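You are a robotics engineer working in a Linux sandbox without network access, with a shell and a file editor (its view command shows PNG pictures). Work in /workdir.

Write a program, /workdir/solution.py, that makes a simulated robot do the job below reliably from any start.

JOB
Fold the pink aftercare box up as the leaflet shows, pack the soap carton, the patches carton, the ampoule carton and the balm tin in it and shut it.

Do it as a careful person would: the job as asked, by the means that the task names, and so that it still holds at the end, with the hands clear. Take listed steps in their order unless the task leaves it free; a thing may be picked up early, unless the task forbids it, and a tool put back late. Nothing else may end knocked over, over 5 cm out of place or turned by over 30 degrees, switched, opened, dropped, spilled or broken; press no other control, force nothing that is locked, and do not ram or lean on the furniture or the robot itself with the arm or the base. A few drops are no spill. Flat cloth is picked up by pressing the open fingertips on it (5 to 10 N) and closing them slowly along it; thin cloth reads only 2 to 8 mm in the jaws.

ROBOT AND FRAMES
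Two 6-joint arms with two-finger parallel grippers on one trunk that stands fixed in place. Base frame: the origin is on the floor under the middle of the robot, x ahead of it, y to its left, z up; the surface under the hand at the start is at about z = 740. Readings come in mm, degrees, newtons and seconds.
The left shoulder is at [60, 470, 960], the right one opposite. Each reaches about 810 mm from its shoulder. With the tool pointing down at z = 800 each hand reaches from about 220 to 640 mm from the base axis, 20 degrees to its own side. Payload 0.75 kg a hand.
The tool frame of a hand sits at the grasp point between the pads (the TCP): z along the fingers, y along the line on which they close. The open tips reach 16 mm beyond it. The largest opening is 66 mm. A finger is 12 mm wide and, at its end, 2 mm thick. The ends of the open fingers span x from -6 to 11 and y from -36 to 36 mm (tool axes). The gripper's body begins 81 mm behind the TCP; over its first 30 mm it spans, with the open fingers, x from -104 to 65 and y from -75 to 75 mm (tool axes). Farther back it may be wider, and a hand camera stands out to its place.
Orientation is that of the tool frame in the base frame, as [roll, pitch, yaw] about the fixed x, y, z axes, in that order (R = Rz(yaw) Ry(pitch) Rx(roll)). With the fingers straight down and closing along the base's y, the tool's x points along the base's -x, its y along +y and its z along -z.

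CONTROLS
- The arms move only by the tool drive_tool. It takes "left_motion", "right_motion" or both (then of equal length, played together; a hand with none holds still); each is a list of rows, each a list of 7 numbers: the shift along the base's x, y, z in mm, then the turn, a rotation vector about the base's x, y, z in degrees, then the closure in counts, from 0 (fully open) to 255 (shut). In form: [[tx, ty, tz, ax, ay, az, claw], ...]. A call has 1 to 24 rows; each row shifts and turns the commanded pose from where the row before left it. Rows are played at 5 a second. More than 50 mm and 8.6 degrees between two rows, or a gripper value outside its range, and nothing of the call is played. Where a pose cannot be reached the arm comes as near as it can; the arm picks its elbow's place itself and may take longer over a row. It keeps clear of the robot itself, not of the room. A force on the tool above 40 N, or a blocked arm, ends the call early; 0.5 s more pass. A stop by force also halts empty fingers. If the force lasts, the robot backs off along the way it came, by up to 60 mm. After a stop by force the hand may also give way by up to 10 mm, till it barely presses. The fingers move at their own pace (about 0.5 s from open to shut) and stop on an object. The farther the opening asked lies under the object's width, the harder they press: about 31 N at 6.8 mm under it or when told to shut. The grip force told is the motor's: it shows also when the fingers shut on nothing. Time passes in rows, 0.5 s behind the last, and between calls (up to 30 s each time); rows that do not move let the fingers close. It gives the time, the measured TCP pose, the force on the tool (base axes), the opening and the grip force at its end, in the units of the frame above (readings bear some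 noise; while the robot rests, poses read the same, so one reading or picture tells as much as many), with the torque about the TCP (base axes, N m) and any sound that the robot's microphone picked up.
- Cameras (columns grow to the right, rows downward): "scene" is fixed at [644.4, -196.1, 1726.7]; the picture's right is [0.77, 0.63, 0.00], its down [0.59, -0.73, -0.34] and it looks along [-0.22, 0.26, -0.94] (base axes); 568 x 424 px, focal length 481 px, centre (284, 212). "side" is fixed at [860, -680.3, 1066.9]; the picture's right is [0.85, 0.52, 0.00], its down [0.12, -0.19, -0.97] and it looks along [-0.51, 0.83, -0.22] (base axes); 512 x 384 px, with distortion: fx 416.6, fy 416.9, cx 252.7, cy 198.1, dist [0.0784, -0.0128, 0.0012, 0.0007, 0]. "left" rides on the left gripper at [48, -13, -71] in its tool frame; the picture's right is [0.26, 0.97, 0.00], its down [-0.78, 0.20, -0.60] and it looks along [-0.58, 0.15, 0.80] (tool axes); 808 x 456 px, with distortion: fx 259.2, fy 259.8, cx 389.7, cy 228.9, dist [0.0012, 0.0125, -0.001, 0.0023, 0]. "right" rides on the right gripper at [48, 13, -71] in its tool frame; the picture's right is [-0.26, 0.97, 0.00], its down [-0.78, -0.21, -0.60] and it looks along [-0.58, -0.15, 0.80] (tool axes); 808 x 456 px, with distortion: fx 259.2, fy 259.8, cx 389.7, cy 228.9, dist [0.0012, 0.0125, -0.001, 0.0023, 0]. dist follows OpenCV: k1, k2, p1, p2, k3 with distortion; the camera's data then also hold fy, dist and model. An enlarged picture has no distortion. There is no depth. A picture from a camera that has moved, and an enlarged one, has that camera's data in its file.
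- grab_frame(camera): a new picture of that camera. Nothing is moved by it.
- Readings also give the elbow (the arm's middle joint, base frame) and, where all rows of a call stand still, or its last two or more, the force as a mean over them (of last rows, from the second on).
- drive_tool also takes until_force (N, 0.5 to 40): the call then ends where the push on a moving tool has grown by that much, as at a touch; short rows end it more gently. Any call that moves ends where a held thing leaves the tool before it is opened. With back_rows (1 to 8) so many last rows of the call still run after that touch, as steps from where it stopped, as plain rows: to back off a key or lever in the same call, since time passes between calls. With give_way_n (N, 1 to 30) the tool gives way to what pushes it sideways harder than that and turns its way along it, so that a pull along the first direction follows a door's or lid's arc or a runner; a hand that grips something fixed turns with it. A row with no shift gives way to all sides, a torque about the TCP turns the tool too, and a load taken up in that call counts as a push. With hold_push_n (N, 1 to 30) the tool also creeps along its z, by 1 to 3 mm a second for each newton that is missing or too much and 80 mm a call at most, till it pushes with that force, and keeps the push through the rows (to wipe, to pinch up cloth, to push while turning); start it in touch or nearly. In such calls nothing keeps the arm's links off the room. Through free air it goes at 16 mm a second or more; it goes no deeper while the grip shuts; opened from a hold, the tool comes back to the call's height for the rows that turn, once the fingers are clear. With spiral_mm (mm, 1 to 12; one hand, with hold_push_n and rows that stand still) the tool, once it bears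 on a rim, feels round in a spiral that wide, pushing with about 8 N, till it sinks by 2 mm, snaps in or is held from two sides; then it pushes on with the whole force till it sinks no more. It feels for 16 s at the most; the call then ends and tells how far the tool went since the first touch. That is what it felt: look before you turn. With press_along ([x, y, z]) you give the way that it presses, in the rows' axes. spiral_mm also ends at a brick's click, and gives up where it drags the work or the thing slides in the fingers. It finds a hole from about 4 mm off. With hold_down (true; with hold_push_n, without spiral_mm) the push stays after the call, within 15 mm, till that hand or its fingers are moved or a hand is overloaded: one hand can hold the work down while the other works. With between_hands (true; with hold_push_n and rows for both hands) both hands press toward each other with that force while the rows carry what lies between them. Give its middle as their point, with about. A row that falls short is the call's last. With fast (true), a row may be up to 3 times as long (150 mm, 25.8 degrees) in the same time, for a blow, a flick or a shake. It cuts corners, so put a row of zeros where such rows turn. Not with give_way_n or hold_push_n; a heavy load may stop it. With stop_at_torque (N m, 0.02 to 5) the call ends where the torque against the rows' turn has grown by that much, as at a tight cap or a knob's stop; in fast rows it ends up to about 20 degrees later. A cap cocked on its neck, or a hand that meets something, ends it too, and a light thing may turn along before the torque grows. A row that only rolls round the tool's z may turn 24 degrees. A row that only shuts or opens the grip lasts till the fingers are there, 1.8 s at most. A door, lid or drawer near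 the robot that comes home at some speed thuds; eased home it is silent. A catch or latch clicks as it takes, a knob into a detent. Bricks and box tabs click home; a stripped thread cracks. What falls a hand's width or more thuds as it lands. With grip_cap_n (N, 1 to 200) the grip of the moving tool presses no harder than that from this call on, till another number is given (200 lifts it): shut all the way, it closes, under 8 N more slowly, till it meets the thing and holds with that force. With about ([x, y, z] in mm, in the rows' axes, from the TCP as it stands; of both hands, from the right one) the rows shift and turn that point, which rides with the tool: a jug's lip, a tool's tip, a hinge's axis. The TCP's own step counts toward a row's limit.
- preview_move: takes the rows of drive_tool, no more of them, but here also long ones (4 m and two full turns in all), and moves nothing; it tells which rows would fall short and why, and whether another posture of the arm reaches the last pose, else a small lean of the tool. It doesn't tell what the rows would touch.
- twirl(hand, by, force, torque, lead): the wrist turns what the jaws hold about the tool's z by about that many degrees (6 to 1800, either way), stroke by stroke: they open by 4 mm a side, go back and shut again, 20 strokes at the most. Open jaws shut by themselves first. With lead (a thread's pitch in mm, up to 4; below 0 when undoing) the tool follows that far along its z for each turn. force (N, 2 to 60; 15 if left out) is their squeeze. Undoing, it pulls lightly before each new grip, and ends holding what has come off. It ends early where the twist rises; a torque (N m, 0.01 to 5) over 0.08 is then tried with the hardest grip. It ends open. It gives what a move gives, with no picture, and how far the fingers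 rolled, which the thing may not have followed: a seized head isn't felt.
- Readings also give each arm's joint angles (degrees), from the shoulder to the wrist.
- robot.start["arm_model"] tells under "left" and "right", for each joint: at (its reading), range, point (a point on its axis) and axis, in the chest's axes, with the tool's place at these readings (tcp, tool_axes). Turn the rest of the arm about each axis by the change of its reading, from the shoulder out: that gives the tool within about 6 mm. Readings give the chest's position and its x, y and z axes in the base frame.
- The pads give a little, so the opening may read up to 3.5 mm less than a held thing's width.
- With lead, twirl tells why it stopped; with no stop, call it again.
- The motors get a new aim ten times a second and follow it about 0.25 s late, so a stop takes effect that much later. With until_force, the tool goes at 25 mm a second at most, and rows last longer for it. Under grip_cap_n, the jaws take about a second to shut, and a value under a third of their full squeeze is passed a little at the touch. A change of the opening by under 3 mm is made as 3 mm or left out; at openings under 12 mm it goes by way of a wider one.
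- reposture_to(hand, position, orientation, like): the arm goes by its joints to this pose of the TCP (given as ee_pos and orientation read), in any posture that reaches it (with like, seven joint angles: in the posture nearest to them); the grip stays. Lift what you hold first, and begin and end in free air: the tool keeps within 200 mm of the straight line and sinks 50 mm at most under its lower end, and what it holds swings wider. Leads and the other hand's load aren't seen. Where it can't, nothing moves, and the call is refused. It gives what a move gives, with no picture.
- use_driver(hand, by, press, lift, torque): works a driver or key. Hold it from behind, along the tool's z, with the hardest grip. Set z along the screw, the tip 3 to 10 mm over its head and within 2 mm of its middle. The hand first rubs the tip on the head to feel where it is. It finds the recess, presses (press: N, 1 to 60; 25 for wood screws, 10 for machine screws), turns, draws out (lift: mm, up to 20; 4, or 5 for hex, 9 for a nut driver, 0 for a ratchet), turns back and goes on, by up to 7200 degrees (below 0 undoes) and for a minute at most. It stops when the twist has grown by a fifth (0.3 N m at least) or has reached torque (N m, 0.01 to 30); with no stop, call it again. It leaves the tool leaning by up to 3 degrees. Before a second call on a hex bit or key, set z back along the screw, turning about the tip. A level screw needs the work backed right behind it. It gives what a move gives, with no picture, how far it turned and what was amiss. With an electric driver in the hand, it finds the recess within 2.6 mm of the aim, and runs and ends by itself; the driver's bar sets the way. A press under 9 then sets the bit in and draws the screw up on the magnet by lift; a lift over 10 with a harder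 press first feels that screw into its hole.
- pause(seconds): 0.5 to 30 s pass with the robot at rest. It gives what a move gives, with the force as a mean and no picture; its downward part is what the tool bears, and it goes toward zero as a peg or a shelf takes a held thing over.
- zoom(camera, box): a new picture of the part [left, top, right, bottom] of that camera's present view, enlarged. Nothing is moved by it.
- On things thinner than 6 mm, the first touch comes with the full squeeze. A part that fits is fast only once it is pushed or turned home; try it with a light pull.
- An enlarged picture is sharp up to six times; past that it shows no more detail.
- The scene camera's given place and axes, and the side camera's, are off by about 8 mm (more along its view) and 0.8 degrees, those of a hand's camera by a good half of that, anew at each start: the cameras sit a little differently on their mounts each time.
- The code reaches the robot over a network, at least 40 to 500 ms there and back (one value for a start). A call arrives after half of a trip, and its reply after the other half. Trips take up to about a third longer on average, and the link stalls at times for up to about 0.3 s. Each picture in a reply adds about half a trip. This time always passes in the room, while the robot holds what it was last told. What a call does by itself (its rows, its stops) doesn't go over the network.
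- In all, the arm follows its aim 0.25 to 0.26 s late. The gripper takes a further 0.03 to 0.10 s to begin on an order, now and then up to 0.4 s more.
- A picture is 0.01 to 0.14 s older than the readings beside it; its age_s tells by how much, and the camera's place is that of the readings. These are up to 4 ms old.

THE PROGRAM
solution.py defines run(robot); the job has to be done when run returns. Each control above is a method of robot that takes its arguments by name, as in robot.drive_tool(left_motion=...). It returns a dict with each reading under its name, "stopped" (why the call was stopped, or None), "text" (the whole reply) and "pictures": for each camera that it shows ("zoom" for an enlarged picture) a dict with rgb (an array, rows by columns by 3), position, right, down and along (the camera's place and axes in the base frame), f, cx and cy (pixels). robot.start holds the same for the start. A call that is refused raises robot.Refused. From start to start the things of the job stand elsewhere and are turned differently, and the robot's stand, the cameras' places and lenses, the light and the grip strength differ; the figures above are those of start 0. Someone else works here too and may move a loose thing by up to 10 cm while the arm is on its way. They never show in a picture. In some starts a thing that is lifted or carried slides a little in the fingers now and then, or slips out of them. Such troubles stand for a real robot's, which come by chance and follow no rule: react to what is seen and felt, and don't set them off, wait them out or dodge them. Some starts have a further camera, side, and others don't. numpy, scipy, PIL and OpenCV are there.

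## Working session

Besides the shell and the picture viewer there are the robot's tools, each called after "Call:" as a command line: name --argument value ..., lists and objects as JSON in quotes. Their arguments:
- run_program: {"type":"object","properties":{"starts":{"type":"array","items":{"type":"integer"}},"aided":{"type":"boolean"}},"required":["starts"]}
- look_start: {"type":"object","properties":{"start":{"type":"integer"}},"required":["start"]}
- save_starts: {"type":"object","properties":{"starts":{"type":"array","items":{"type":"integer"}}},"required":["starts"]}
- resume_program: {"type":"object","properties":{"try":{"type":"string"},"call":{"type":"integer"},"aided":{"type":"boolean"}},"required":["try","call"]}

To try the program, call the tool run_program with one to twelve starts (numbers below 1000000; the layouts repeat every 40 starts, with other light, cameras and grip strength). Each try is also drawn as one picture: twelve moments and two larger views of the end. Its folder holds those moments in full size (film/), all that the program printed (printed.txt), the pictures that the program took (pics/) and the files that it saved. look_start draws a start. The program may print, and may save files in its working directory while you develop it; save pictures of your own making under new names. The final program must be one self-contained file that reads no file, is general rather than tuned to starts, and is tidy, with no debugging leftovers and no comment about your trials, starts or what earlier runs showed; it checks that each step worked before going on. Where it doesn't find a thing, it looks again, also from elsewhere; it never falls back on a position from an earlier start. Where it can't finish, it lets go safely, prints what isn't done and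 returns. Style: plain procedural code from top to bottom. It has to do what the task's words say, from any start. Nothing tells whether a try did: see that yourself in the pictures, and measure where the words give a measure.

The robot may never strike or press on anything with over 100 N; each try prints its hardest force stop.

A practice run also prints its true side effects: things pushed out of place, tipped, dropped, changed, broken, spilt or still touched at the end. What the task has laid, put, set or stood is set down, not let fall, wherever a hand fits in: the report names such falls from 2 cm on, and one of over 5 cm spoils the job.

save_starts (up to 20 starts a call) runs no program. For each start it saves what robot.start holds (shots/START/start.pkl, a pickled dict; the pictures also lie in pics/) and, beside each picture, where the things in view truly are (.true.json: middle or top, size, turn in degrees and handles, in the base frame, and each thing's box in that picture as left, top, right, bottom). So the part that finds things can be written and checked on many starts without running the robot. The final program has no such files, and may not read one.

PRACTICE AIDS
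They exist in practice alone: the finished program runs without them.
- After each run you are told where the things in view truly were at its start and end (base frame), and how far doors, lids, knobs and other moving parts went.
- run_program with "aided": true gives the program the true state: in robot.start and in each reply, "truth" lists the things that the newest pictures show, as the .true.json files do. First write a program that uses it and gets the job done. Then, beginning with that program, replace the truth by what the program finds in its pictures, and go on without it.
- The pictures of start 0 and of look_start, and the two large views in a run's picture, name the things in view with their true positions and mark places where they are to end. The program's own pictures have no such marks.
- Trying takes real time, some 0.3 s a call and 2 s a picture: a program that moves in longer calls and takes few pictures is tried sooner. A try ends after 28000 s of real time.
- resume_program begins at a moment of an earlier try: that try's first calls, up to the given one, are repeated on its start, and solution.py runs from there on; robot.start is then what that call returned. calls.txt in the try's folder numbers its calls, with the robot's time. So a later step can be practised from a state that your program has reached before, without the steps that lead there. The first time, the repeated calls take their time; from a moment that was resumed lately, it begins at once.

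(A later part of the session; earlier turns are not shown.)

```bash
cd /workdir && cat prog/f_front.py prog/z_run.py
```

```text
# ---------------------------------------------------------------- the ears

FRONT_PLACE = (369, 99, -31)   # where the box lies while its front is folded

# For each ear: its corner of the box, the hand that folds it, how that hand leans inward along x
# and along y (at the start and at the end), the height of its tip and how far it bends the ear.
EARS = {'right front ear': ((1, -1), 'right', (4, -14), (8, 20), 13, 132),
        'left front ear': ((-1, -1), 'right', (-9, -14), (3, 20), 15, 132),
        'left back ear': ((-1, 1), 'left', (4, -14), (8, 27), 12, 138),
        'right back ear': ((1, 1), 'left', (4, -14), (8, 27), 12, 138)}


def ear_pose(name, angle, push=0, up=0):
    """The outer finger lies against the ear, low down and near its end. It rises, which keeps the ear off the floor."""
    (sx, sy), _, x_leans, y_leans, height, _ = EARS[name]
    z = lean(-sx * np.interp(angle, (60, 130), x_leans), -sy * np.interp(angle, (0, 70), y_leans))
    along = np.array([-sx * sind(angle), sy * cosd(angle), 0])
    normal = np.array([sx * cosd(angle), sy * sind(angle), 0])
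    bulk = np.array([(side * (5 + 0.32 * back), -sx * y, -back) for back in (0, 30) for side in (-1, 1)
                     for y in (0.1 * back, 2 + 0.47 * back)]) @ tool_axes(z, (0, -1, 0)).T
    height += np.interp(angle, (0, 70), (0, 6))
    tip = np.array([sx * 88.5, sy * 63.3, height + up]) + 45 * along + (1.2 - (bulk @ normal).min()) * normal
    return pose(tip, z, (0, -1, 0), 30, -sx, -push * normal)


def fold_ear(name):
    """Swings an ear in till it stays across the box."""
    (sx, sy), hand, _, _, _, goal = EARS[name]
    for _ in range(4):
        approach(hand, lambda: pose((sx * 55, sy * 65 - 25, 125), lean(0, -sy * 8), (0, -1, 0), OPEN), around(name, 50))
        angle = state['angles'][name]
        if angle > 70:
            return
        start = np.clip(angle - 15, -18, 50)
        go(**{hand: [ear_pose(name, start, up=70), ear_pose(name, start)]})
        go(40, **{hand: [ear_pose(name, now, np.interp(now - angle, (0, 20, 70), (0, 1, 2)))
                         for now in np.linspace(angle, goal, 9)]})
        wait(5)
        go(60, **{hand: [ear_pose(name, now) for now in (110, 90, 70, 55)] + [ear_pose(name, 55, up=70)]})
        resync(hand)
        state['angles'][name] = 70.0
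    raise Trouble(f'the {name} does not stay in')


def pin(spot, z):
    """The left hand holds the floor down at this spot."""
    def at(up, press=0, width=0):
        return pose((*spot, CARD + 2 + up), z, (0, -1, 0), width, push=-press * UP)

    before = state['box']
    approach('left', lambda: at(110, width=OPEN))
    if box_shift(before) > 20:
        raise Trouble('the box has been moved')
    go(left=[at(95)] * 5 + [at(12)])
    go(25, left=[at(0), at(0, 16)])


def unpin():
    go(left=arms['left']['aim']._replace(load=np.zeros(6)))
    rise('left', 95)


def fold_front_ears():
    arrange(*FRONT_PLACE, 12)
    pin((-5, 45), lean(10, -22))
    fold_ear('right front ear')
    fold_ear('left front ear')
    park('right')
    unpin()


# ---------------------------------------------------------------- the front wall

GRIP_X = np.array([15.0, 0, 0])   # the right hand works on the front wall a little right of its middle
FRONT = ('front wall', 'wall top', 'inner wall')


def slope(angle):
    """The direction that rises from the box's y axis by this angle."""
    return np.array([0, cosd(angle), sind(angle)])


def wall_point(wall, r):
    return GRIP_X + (0, -66.5, 1.2) + r * slope(180 - wall)


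def front_point(wall, total, r):
    """The point on the inner wall's outer face, r from its crease; total is the sum of the three creases."""
    top = np.interp(total - wall, (60, 120, 170), (8, 22, 55))
    return wall_point(wall, 51.2) + 6.8 * slope(180 - wall - top) + r * slope(180 - total) + 1.2 * slope(270 - total)


def front_angles():
    return state['angles']['front wall'], sum(state['angles'][name] for name in FRONT)


def front_stage(creases, sides=76, ears=80):
    return dict(zip(FRONT, creases)) | {'left side': sides, 'right side': sides, 'left front ear': ears, 'right front ear': ears}


# how the front may stand before it is rolled in, or after it has sprung back
ROLLED_IN = front_stage((90, 84, 96), 89, 89)
FRONT_STAGES = [front_stage((wall, top, inner)) for wall in (0, 14, 27, 40, 52)
                for top, inner in ((2, 20), (4, 42), (6, 62), (25, 65), (45, 65), (50, 10))] + [
    front_stage((65, 55, 65)), front_stage((78, 75, 90), 85, 85), ROLLED_IN]


def look_at_front():
    approach('right', lambda: pose((15, -115, 135), lean(0, 12), (-1, 0, 0), OPEN), FRONT_STAGES)
    return front_angles()


def wall_pose(height, down=0, width=9, squeeze=0):
    """The right hand's fingers stand on either side of the doubled front wall."""
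    return pose(GRIP_X + (0, -63, height), lean(0, 2), (-1, 0, 0), width, push=-down * UP, squeeze=squeeze)


def slanting_pose(tip, tilt, width, finger, push=(0, 0, 0), back=0):
    """The right hand's fingers point toward the lid, and a little to the left, which avoids the wrist's singularity."""
    aside = np.interp(tilt, (12, 32), (0, 25))
    z = cosd(aside) * lean(0, tilt) - (sind(aside), 0, 0)
    return pose(tip - back * z, z, (-1, 0, 0), width, finger, push)


def lift_front():
    """The near finger bears on the hook close to its crease, and lifts the front wall off the table by friction."""
    def at(wall, off=0, back=0, inward=0, lift=0):
        push = inward * slope(-wall) + lift * slope(90 - wall)
        return slanting_pose(front_point(wall, wall + hook, 4) - (0, off, 0), 50, OPEN, -1, push, back)

    hook = fold_of('inner wall')
    travel('right', at(0, 8, 130))
    go(right=at(0, 8, 30))
    go(40, right=[at(0, 8), at(0), at(0, inward=7)])
    go(40, right=[at(wall, inward=inward, lift=2) for wall, inward in ((8, 7), (18, 7), (30, 5), (42, 4), (56, 3))])
    wait(3)
    go(60, right=[at(40), at(28, 4), at(20, 12, 10), at(20, 12, 130)])
    state['angles']['front wall'] = 28.0


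def roll_front():
    """The near finger raises the front wall and backs it, while the far one rolls the inner wall in over the ears.

    The wall has to stand before the hook touches the ears, or the hook drags them inward and jams on them.
    """
    def raising(wall, width=OPEN, back=0):
        push = np.interp(wall, (25, 90), (0, 4)) * (back == 0)
        return slanting_pose(wall_point(wall, 45) + 1.2 * slope(270 - wall), 57, width, -1, push * slope(90 - wall), back)

    def rolling(total, wall=85):
        tilt = np.interp(total, (140, 162, 195, 210, 255), (56, 40, 14, 4, 2))
        tip = front_point(wall, total, np.interp(total, (140, 200), (39, 36))) + slope(270 - total)
        width = ((tip - wall_point(wall, 0)) @ slope(90 - wall) + 1.2) / cosd(90 - wall - tilt)
        return slanting_pose(tip, tilt, width, 1, (0, 2, -np.interp(total, (145, 225), (0, 7))))

    start = front_angles()[0] - 10
    travel('right', raising(start, back=130))
    go(right=raising(start, back=22))
    go(50, right=[raising(wall) for wall in np.linspace(start, 84, 8)])
    go(35, cap=12, right=[raising(84, 52)] * 3)
    if reading('right', 'gripper_width') > 57:
        raise Trouble('the far finger has caught on the edge of the inner wall')
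    bear_down('right', [rolling(total) for total in (162, 180, 195, 210, 225, 240, 255)], 35)
    go(30, cap=10, right=[wall_pose(15, 3, squeeze=SHUT)] * 8)
    if not 4 < reading('right', 'gripper_width') < 22:
        raise Trouble('the doubled wall is not in the hand')


def press_tabs_home(clicks):
    """While the right hand pinches the doubled wall, the left presses on its ridge till this many clicks are heard."""
    def at(height, press=0):
        return pose((-72, -62.5, height), lean(21, -10), (0, -1, 0), push=-press * UP)

    aside, pinch = pose((-110, 30, 115), lean(21, -10), (0, -1, 0)), wall_pose(15, 3, squeeze=SHUT)
    unpin()
    go(left=[aside, at(90), at(68)])
    for press in (24, 28, 31):
        go(25, left=[at(56), at(54, 5)])
        go(30, cap=28, right=[pinch] * 10)
        go(25, left=[at(54, share * press) for share in (0.4, 0.6, 0.8, 1) for _ in range(2)])
        go(30, cap=5, right=[pinch] * 3)
        wait(3)
        if state['clicks'] >= clicks:
            break
    inside = pose(GRIP_X + (0, -43, 16), lean(0, 2), (-1, 0, 0), 40, 1)
    go(30, right=[wall_pose(15, squeeze=SHUT), inside, inside])
    wait(4)
    go(left=[at(56), at(90), aside])
    rise('right', 90)
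    state['angles'].update(ROLLED_IN)


def crease_front():
    """Bends the inner wall to a hook."""
    park('right')
    fold_flat('inner wall', 54, lambda: arrange(*FRONT_PLACE, 20), 2)


def fold_front():
    """Raises the front wall, and rolls the hook in till its tabs hold."""
    for _ in range(4):
        wall, total = front_angles()
        if wall > 80 and total > 240:
            return
        if wall < 12 and total - wall < 42:
            crease_front()
        arrange(*FRONT_PLACE, 16)
        pin((-40, 55), lean(10, -25))
        wall, total = look_at_front()
        if wall < 12 and total - wall < 42:
            unpin()
            continue
        if wall < 18:
            lift_front()
            if look_at_front()[0] < 18:
                unpin()
                continue
        clicks = state['clicks'] + 2
        roll_front()
        press_tabs_home(clicks)
        look_at_front()
    raise Trouble('the front wall does not hold')


# ---------------------------------------------------------------- the job

TRIES = 4
STEPS = [('find the blank', calibrate),
         ('fold the left side up', fold_left_side),
         ('fold the right side up', fold_right_side),
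         ('fold the front ears in', fold_front_ears),
         ('crease the inner wall', crease_front),
         ('roll the front wall in', fold_front),
         ('fold the back ears in', fold_back_ears),
         ('crease the wings', fold_wings),
         ('crease the flap', fold_flap),
         ('fold the back wall up', raise_back),
         ('find the items', find_items),
         *[(f'pack the {name}', partial(pack, name)) for name in ITEMS],
         ('shut the lid', shut_lid)]


def let_go():
    """Eases off both hands, puts a held item back where it was taken, and lifts the hands clear of the box."""
    for hand in HANDS:
        take_stock(hand)
    go(40, **{hand: [arms[hand]['aim']] * 3 for hand in HANDS})
    name = arms['right']['holds']
    if name:
        rise('right', 90)
        travel('right', grip_pose(name, state['items'][name], 80))
        set_down(state['items'][name])
    for hand in ('right', 'left'):
        here = arms[hand]['aim']
        here = here._replace(width=min(OPEN, here.width + 20))
        go(40, **{hand: [here] * 5 + [here._replace(p=here.p - 55 * here.R[:, 2])]})
        rise(hand, 130)


def attempt(name, step):
    """Does one step; after trouble it lets go, finds the box anew and tries again."""
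    for tries in range(TRIES):
        try:
            if tries and state['calibrated']:
                park('right')
                find_box('left', state['guesses'])
            step()
            return True
        except (Trouble, state['robot'].Refused) as trouble:
            print(f'Could not {name}: {trouble}')
            try:
                let_go()
            except (Trouble, state['robot'].Refused):
                pass
    return False


def run(robot):
    start_up(robot)
    for number, (name, step) in enumerate(STEPS):
        if not attempt(name, step):
            print('Not done:', '; '.join(name for name, _ in STEPS[number:]))
            return
```

```bash
cd /workdir && cat prog/d_looking.py prog/e_flat.py
```

```text
# ---------------------------------------------------------------- looking with the hands

# The finger on the tool's +y side, with y counted from half the opening: three straight stretches
# of its outline as the hand's camera sees it (both ends, and the way out), and its bulk.
FINGER_OUTLINE = [((9.2, 2.5, 14), (13.2, 11.1, -6), (1, 0.3, 0.3)),
                  ((6.9, -0.5, 16), (1.1, -0.5, 16), (0, -1, 0.3)),
                  ((-1.9, -0.2, 13), (-16.7, 3.8, -29), (-0.5, -1, 0))]
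FINGER_BULK = np.array([(8.8, -0.5, 16), (-0.8, -0.5, 16), (8.8, 1.6, 16), (18, 22, -30), (-17, 4, -30),
                        (-23, 5.5, -47), (-23, 26, -47), (24, 26, -47)])


def hand_view(hand):
    """A new picture from this hand's camera, with the fingers taken out of it."""
    picture = state['robot'].grab_frame(camera=hand)['pictures'][hand]
    p, R = chain(arms[hand]['model'], true_joints(hand))[:2]
    R_mount, t_mount = arms[hand]['mount']
    view = make_view(picture, R @ R_mount, p + R @ t_mount)
    mask = np.zeros(view['open'].shape, np.uint8)
    for finger in (1, -1):
        points = (FINGER_BULK + (0, reading(hand, 'gripper_width') / 2, 0)) * (1, finger, 1)
        pixels = to_pixels(view, (points - t_mount) @ R_mount)[0]
        cv2.fillConvexPoly(mask, cv2.convexHull(np.round(pixels).astype(np.int32)), 1)
    hide(view, mask)
    view['clear'] = 1.0 - cv2.dilate(mask, np.ones((5, 5), np.uint8))
    return view


def fit_mount(hand, view):
    """Finds how the camera sits on the hand from the outline of the open fingers."""
    points, along, outward = [], [], []
    for finger in (1, -1):
        for a, b, out in FINGER_OUTLINE:
            line = (np.linspace(a, b, 11) + (0, OPEN / 2, 0)) * (1, finger, 1)
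            points += list(line)
            along += [unit(line[1] - line[0])] * len(line)
            outward += [np.multiply(out, (1, finger, 1))] * len(line)
    points, along, outward = np.array(points), np.array(along), np.array(outward)
    R0, t0 = arms[hand]['mount']
    normals = edge_normals(view, (points - t0) @ R0, along @ R0, outward @ R0)[2]
    shifts = np.mgrid[-16:17:2, -16:17:2, -16:17:2].reshape(3, -1).T
    pixels = to_pixels(view, (points - t0 - shifts[:, None]) @ R0)[0]
    light = np.log(view['light'] + 20)
    contrast = np.clip(sample(light, pixels + 4 * normals) - sample(light, pixels - 4 * normals), -1, 0.8)
    change = np.r_[shifts[contrast.sum(1).argmax()], np.zeros(3)]
    stiffness = 1 / np.array([5, 5, 5, 0.3, 0.3, 0.3]) ** 2
    for reach in (7, 4, 3, 3):
        R, t = rotation(np.radians(change[3:])) @ R0, t0 + change[:3]
        pixels, _, normals = edge_normals(view, (points - t) @ R, along @ R, outward @ R)
        offset, rise = find_steps(-view['light'], np.ones_like(light), pixels, normals, reach)
        gradient = normal_gradient(view, (points - t) @ R, normals) @ R.T
        J = -np.c_[gradient, np.radians(np.cross(points - t, gradient))]
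        step, _, miss = robust_step(J, offset, 1.0 * (rise > 25), reach, stiffness, change)
        change += step
    if np.mean((rise > 25) & (np.abs(miss) < 1)) < 0.8:
        return False
    arms[hand]['mount'] = rotation(np.radians(change[3:])) @ R0, t0 + change[:3]
    return True


def facing_pose(hand, target, distance, forward, sideways, roll):
    """The pose whose camera has this point in the clear, at that distance.

    The fingers lean away from the shoulder and to the left by these angles, and are rolled about their line.
    """
    outward = unit((target - SHOULDER[hand]) * (1, 1, 0))
    z = np.array([outward, np.cross(UP, outward), UP]).T @ lean(forward, sideways)
    R = tool_axes(z, turned(UP, roll) @ -outward)
    eye = target - distance * R @ unit((-0.28, 0, 1))
    return Pose(eye - R @ (48, 0, -71), R, OPEN, np.zeros(6), 0)


def weigh_in(hand, fit, still):
    """Refines the estimate by one sighting of the box, which must lie flat on the table.

    still says that the box has not been touched since the last look. Returns whether the sighting made sense.
    """
    R, t = fit['box']
    if not still:
        forget(PLACE, (30, 30, 15))
    box = state['box'] if still else flat_frame(t[0], t[1], yaw_of(R))
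    p, _, J, _ = chain(arms[hand]['model'], true_joints(hand))
    H = np.zeros((6, 27))
    H[:, OFFSETS[hand]] = H[:, NUDGES[hand]] = np.vstack([np.radians(J[:3] + np.cross(J[3:].T, t - p).T), J[3:]])
    H[[0, 1, 5], PLACE] = -np.eye(3)
    miss = np.r_[t - box[1], np.degrees(rotation_vector(R @ box[0].T))]
    axes = np.kron(np.eye(2), R)
    noise = 0.25 * axes @ fit['covariance'] @ axes.T + np.diag([0.1] * 3 + [0.005] * 3)
    trust = np.linalg.inv(H @ state['covariance'] @ H.T + noise)
    if miss @ trust @ miss > 60:
        return still and weigh_in(hand, fit, False)
    gain = state['covariance'] @ H.T @ trust
    state['estimate'][PLACE] = *box[1][:2], yaw_of(box[0])
    state['estimate'] -= gain @ miss
    state['covariance'] -= gain @ H @ state['covariance']
    state['box'] = flat_frame(*state['estimate'][PLACE])
    return True


def creases_for(name, angle, share=0.1):
    """The creases' angles when a panel has been folded till it stays at this angle.

    The inner wall hangs on two creases, which share the angle. A side that is folded far bends its ears back.
    """
    if name == 'inner wall':
        return {'wall top': share * angle, name: (1 - share) * angle}
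    if name.endswith('side'):
        return {name: angle} | {name.replace('side', f'{end} ear'): min(0, 1.3 * (77 - angle)) for end in ('front', 'back')}
    return {name: angle}


def fold_of(name):
    return state['angles'][name] + state['angles']['wall top'] * (name == 'inner wall')


def around(name, span):
    """Guesses at how far a panel is folded, this much to either side of what was last known."""
    angle = fold_of(name)
    return [creases_for(name, guess, share) for guess in np.arange(max(min(0, angle), angle - span), angle + span + 1, 10)
            for share in ((0.1, 0.8) if name == 'inner wall' else (1,))]


def see_box(view, guesses, shift, turn, sway):
    """Searches the view for the box, and fits it from each guess at its doubtful creases."""
    angles = state['angles']
    doubtful = [name for name in angles if any(name in guess for guess in guesses)]
    box = search_box(view, state['box'], angles, shift, turn, doubtful) if shift else state['box']
    spreads = {name: 2.0 if abs(angles[name]) > 3 else 0.7 for name in angles} | dict.fromkeys(doubtful, 6.0)
    fits = [fit_box(view, box, angles | guess, spreads, sway) for guess in [{}, *guesses]]
    return max(fits, key=lambda fit: fit['score'])


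def look(hand, guesses=(), still=False):
    """Finds the box and the doubtful creases with this hand's camera. Returns whether it did."""
    state['guesses'] = guesses or state['guesses']
    wait(0.5)
    view = hand_view(hand)
    sway = (3.0, 1.0) if state['calibrated'] else (12.0, 4.0)
    for shift, turn in ((12, 5), (0, 0), (125, 45)):
        fit = see_box(view, guesses, shift, turn, sway)
        if fit['found'] >= 30 and fit['share'] > 0.7 and fit['sure'] < 5 and weigh_in(hand, fit, still):
            state['angles'] = fit['angles']
            return True
    return False


# distance, forward lean, sideways lean and roll for looks from afar
FAR_VIEWS = {'left': [(340, 0, 0, -20), (260, 0, 30, -70), (340, 20, -30, -70), (280, 0, 15, 20), (300, 20, -30, -35)],
             'right': [(260, 20, 0, 35), (340, 35, 30, 35), (300, 30, -15, 0), (260, 35, 15, -20)]}


def far_views(hand):
    """Takes the hand to each of its views from afar that it can reach."""
    for view in FAR_VIEWS[hand]:
        target = state['box'][1] + state['box'][0] @ ((0, 30, 0) if hand == 'left' else (20, -20, 0))
        target = facing_pose(hand, target, *view)
        if within_reach(hand, target):
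            travel(hand, target)
            yield


def find_box(hand, guesses=()):
    """Looks for the box from afar, from one place after another."""
    rise(hand, 150)
    if not any(look(hand, guesses) for _ in far_views(hand)):
        raise Trouble('the box is not to be seen')


def box_shift(frame):
    """How far the box lies from this frame, in mm; a degree of turn counts as 2 mm."""
    return max(np.linalg.norm(state['box'][1] - frame[1]), 2 * abs(yaw_of(frame[0].T @ state['box'][0])))


def approach(hand, hover, guesses=(), still=False):
    """Takes the hand to hover(), a pose over the box, and looks, till the box lies where it was thought."""
    for _ in range(4):
        before = state['box']
        travel(hand, hover())
        if not look(hand, guesses, still):
            find_box(hand, guesses)
        elif box_shift(before) < 20:
            return
    raise Trouble('the box is not to be seen from near')


def calibrate():
    """Finds the blank, how each camera sits on its hand, and the offsets of the joints."""
    state.update(box=flat_frame(340, 125, -45), calibrated=False)
    for hand in HANDS:
        mounted, seen = False, 0
        for _ in far_views(hand):
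            wait(0.5)
            mounted = mounted or fit_mount(hand, hand_view(hand))
            seen += mounted and look(hand, still=seen > 0 or hand == 'right')
        park(hand)
        if seen < 2:
            raise Trouble(f'the {hand} camera does not find the blank')
        forget(OFFSETS[hand], np.zeros(6))
    state['calibrated'] = True


# ---------------------------------------------------------------- sliding the blank

def in_base(frame, point):
    return frame[1] + frame[0] @ point


def drag_forces(spots, goal, press):
    """The sideways force at each spot that overcomes the friction under the two pressed panels."""
    now = state['box']
    corners = np.array([(x, y, 0) for x in (-85, 85) for y in (-66, 66, 118, 240)], float)
    way = np.array([in_base(goal, corner) - in_base(now, corner) for corner in corners]) @ now[0]
    friction = 0.1 * press * way / (np.linalg.norm(way, axis=1)[:, None] + 1)
    lever = (spots['left'] - spots['right']) * (1, 1, 0)
    torque = np.cross(corners - (spots['left'] + spots['right']) / 2, friction).sum(0)[2]
    couple = torque * np.cross(UP, lever) / (lever @ lever)
    return {'left': friction.sum(0) / 2 + couple, 'right': friction.sum(0) / 2 - couple}


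def slide_blank(goal, press=11):
    """Both hands press on flat panels and drag the blank toward this frame."""
    now = state['box']
    near = [np.array(spot) for spot in ((40, -95, CARD), (40, -30, CARD), (55, 25, CARD))]
    if state['angles']['right front ear'] > 20:
        near = [np.array(spot) for spot in ((20, -10, CARD), (35, 30, CARD))]
    clear = [spot for spot in near if in_base(now, spot)[0] > 285 and in_base(goal, spot)[0] > 285]
    spots = {'left': np.array((-30, 200, CARD)), 'right': (clear or near[::-1])[0]}
    forces = drag_forces(spots, goal, press)

    def at(hand, frame, up=0, push=(0, 0, 0)):
        return reaching_pose(hand, in_base(frame, spots[hand]) + UP * up, push=frame[0] @ push)

    for hand in HANDS:
        rise(hand, 90)
    approach('left', lambda: at('left', state['box'], 130)._replace(width=OPEN))
    if box_shift(now) > 20:
        return
    now = state['box']
    travel('right', at('right', now, 90))
    go(**{hand: [at(hand, now, 80), at(hand, now, 12)] for hand in HANDS})
    go(25, **{hand: [at(hand, now), at(hand, now, push=-press * UP)] for hand in HANDS})
    start, end = (np.r_[frame[1][:2], yaw_of(frame[0])] for frame in (now, goal))
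    frames = [flat_frame(*place) for place in np.linspace(start, end, int(box_shift(goal) / 6) + 3)]
    play({hand: [command for frame in frames[:1] * 2 + frames + frames[-1:] * 2
                 for command in commands_for(hand, [at(hand, frame, push=forces[hand] - press * UP)], 200, rows=1)]
          for hand in HANDS})
    state['box'] = goal
    go(**{hand: [at(hand, goal, push=-4 * UP), at(hand, goal), at(hand, goal, 90)] for hand in HANDS})


def arrange(x, y, yaw, leeway=12):
    """Slides the blank till it lies about here."""
    goal = flat_frame(x, y, yaw)
    if box_shift(goal) < leeway:
        return
    for _ in range(6):
        slide_blank(goal)
        approach('left', lambda: reaching_pose('left', in_base(state['box'], (-30, 200, 130)), OPEN))
        if box_shift(goal) < min(leeway, 10):
            return park('right')
    raise Trouble('the blank does not slide into place')


# ---------------------------------------------------------------- folding a panel that lies flat

# How the left hand takes each panel: the point on its crease, the panel's length, which way the
# tool's x runs along the crease, the hand's lean along the crease, and how hard it presses.
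PINCHES = {'left side': ((-86.5, 35), 49.7, -1, 0, 21), 'right side': ((86.5, 0), 49.7, 1, 8, 26),
           'inner wall': ((0, -124.5), 48.5, -1, 0, 20), 'flap': ((0, 240.7), 43.2, 1, 0, 21),
           'right wing': ((82.2, 194), 41.8, 1, 8, 26), 'left wing': ((-82.2, 194), 41.8, 1, 0, 21)}


def pinch_axes(name):
    """The way out from the crease, the hand's axes when upright, and which finger is the inner one."""
    _, _, x_sign, along_lean, _ = PINCHES[name]
    outward = np.array([*PANELS[name][2], 0.0])
    R = tool_axes(-UP, x_sign * np.cross(UP, outward))
    return outward, R @ turned((0, 1, 0), along_lean), -int(np.sign(R[:, 1] @ outward))


def pinch_pose(name, inset, tilt, width, press=0, up=0, squeeze=0):
    """The inner fingertip stands this far inside the crease; the tilt about it raises the outer one."""
    outward, R, inner = pinch_axes(name)
    R = turned(CREASE_AXIS[name], tilt) @ R
    tip = np.array([*PINCHES[name][0], CARD + up]) - inset * outward
    return pose(tip, R[:, 2], R[:, 0], width, inner, -press * UP, squeeze)


def pinch_width(angle, tilt, inset, length):
    """The opening at which the outer finger just touches the panel."""
    edge = np.array([length * cosd(angle) + 1.2 * sind(angle) + inset, length * sind(angle) - 1.2 * cosd(angle) - 1.3])
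    height = edge @ (-sind(tilt), cosd(tilt))
    width = edge @ (cosd(tilt), sind(tilt)) - 0.105 * height
    if height > 0:
        width = max(width, (inset * sind(angle) + 1.2 + 1.3 * cosd(angle)) / sind(angle - tilt))
    return width


def level_tilt(name, inset, width):
    """Feels the tilt at which the inner tip stands on the card and the outer one on the table."""
    inner = pinch_axes(name)[2]
    go(left=[pinch_pose(name, inset - out, 3, width, up=up) for up, out in ((70, 9), (40, 9), (8, 0))])
    go(20, left=[pinch_pose(name, inset, 3, width, press) for press in (0, 12)])
    on_card = tip_now('left', inner)[2]
    lag = tip_now('left', -inner)[2] - on_card - width * sind(3)
    go(20, left=[pinch_pose(name, inset, -2.3, width, 12), pinch_pose(name, inset, -7, width, 12, up=5.3)])
    on_table = tip_now('left', -inner)[2]
    lag += on_table - tip_now('left', inner)[2] + width * sind(7)
    return np.degrees((on_table - on_card - lag / 2) / width) - 0.5


def end_pinch(name, inset, tilt):
    aim = arms['left']['aim']
    go(40, left=[aim._replace(load=aim.load / 2), pinch_pose(name, inset, tilt, OPEN, 8),
                 pinch_pose(name, inset, tilt, OPEN, up=8), pinch_pose(name, inset, 5, OPEN, up=8)])
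    go(left=pinch_pose(name, inset, 3, OPEN, up=80))
    resync('left')


def shut_on_edge(name, inset):
    """Holds the blank down with one tip, and shuts the other on the flat panel's cut edge. Returns the opening."""
    _, length, _, _, press = PINCHES[name]
    width = min(65, length + inset + 7)
    tilt = level_tilt(name, inset, width) + 0.4
    go(20, left=pinch_pose(name, inset, tilt, width, press))
    go(100, cap=8, left=[pinch_pose(name, inset, tilt + more, length + inset, press, squeeze=SHUT)
                         for more in (0, 0, *np.linspace(0, 3.5, 7))])
    return reading('left', 'gripper_width')


def catch_edge(name, inset):
    """Lifts a flat panel by its cut edge, so far that its crease breaks."""
    span = PINCHES[name][1] + inset
    beyond = shut_on_edge(name, inset) - span
    # the tip has to stand on the narrow wall top, or else the wrong one of its two creases breaks
    if name == 'inner wall' and beyond > 3.5:
        end_pinch(name, inset, 5)
        inset -= beyond - 1
        shut_on_edge(name, inset)
    go(100, left=pinch_pose(name, inset, 48, span - 3, 16, squeeze=SHUT))
    if reading('left', 'gripper_width') > span - 20:
        wait(4)
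    caught = reading('left', 'gripper_width') > span - 20
    end_pinch(name, inset, 48)
    state['angles'].update(creases_for(name, 26.0 if caught else 4.0))
    return caught


def stroke_plan(angle, goal, inset, length):
    """Panel angle, hand tilt and opening along a stroke that keeps the outer finger under the panel."""
    height = length * sind(angle - 2) - inset * sind(2)
    top = min(44, np.degrees(np.arcsin(min(1, 0.65 * length / inset))))
    touch = inset * sind(top)
    plan = []
    for now in np.linspace(angle, goal, int(max(0, goal - angle) / 9) + 2):
        least = max(min(height, 22), height - 0.6 * (now - angle))
        tilt = max([2] + [tilt for tilt in np.arange(2, top, 0.5)
                          if length * sind(now - tilt) - inset * sind(tilt) >= least or now - tilt > 90])
        if now > 90 + top:
            tilt = min(tilt, 1 + np.degrees(np.arctan2(touch * sind(now) - 1.2 * cosd(now) - 1.3,
                                                       inset + touch * cosd(now) + 1.2 * sind(now))))
        plan.append((now, tilt, pinch_width(now, tilt, inset, length)))
    return plan


def bend_panel(name, inset, goal):
    """Holds the blank down with one tip, and bends the raised panel on by tilting and shutting the hand."""
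    _, length, _, _, press = PINCHES[name]
    angle, felt = fold_of(name), inset
    go(80, left=[pinch_pose(name, inset, 4, OPEN, up=up) for up in (70, 8)])
    go(25, left=[pinch_pose(name, inset, 4, OPEN), pinch_pose(name, inset, 2, OPEN, press)])
    width = min(65, pinch_width(angle, 2, inset, length))
    if angle < 50:
        go(35, cap=8, left=[pinch_pose(name, inset, 2, width, press, squeeze=8)] * 4)
        extra = reading('left', 'gripper_width') - width
        felt += extra if extra > -5.5 and angle < 40 else 0
    plan = stroke_plan(angle + 8 * (angle >= 40), goal, felt, length)
    while len(plan) > 1:
        part = [step for step in plan[1:] if step[2] > plan[0][2] - 9] or plan[1:2]
        squeeze = 5 if part[0][0] - part[0][1] < 52 else 1
        go(60, cap=8 if part[0][0] < 105 else 11,
           left=[pinch_pose(name, inset, tilt, width, press, squeeze=squeeze) for _, tilt, width in part])
        plan = plan[len(part):]
        reached, tilt, width = plan[0]
        if reading('left', 'gripper_width') > width + 4:
            go(60, left=pinch_pose(name, inset, tilt, reading('left', 'gripper_width'), press, squeeze=squeeze))
            break
    wait(5)
    end_pinch(name, inset, tilt)
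    state['angles'].update(creases_for(name, max(angle, 0.6 * (reached - 3))))


def look_at_panel(name, span=40):
    """Takes the left hand over a panel, to where it shows against the table, and tells whether the box was in place."""
    before = state['box']
    approach('left', lambda: pinch_pose(name, 75, 3, OPEN, up=90), around(name, span))
    return box_shift(before) < 12


def fold_flat(name, rest, place, inset=7):
    """Folds a panel up from the table till it stays at about this angle; place() puts the box right."""
    length = PINCHES[name][1]
    goal, leeway = rest / 0.6 + 3, 4
    for _ in range(12):
        place()
        in_place = look_at_panel(name)
        angle = fold_of(name)
        if angle > rest - leeway:
            return
        if not in_place:
            continue
        if angle < 12:
            catch_edge(name, inset)
        else:
            deep = min(0.72 * length if goal < 145 else length + 4, 58 - length * cosd(angle))
            reach = 75 + 99.4 * deep / length
            bend_panel(name, deep, min(goal, reach))
            leeway += 2.5 * (reach >= goal)
    raise Trouble(f'the {name} does not stay up')


def fold_left_side():
    fold_flat('left side', 85, lambda: arrange(372, 165, -32, 16))


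def fold_right_side():
    fold_flat('right side', 85, lambda: arrange(365, 158, -32, 22))
```

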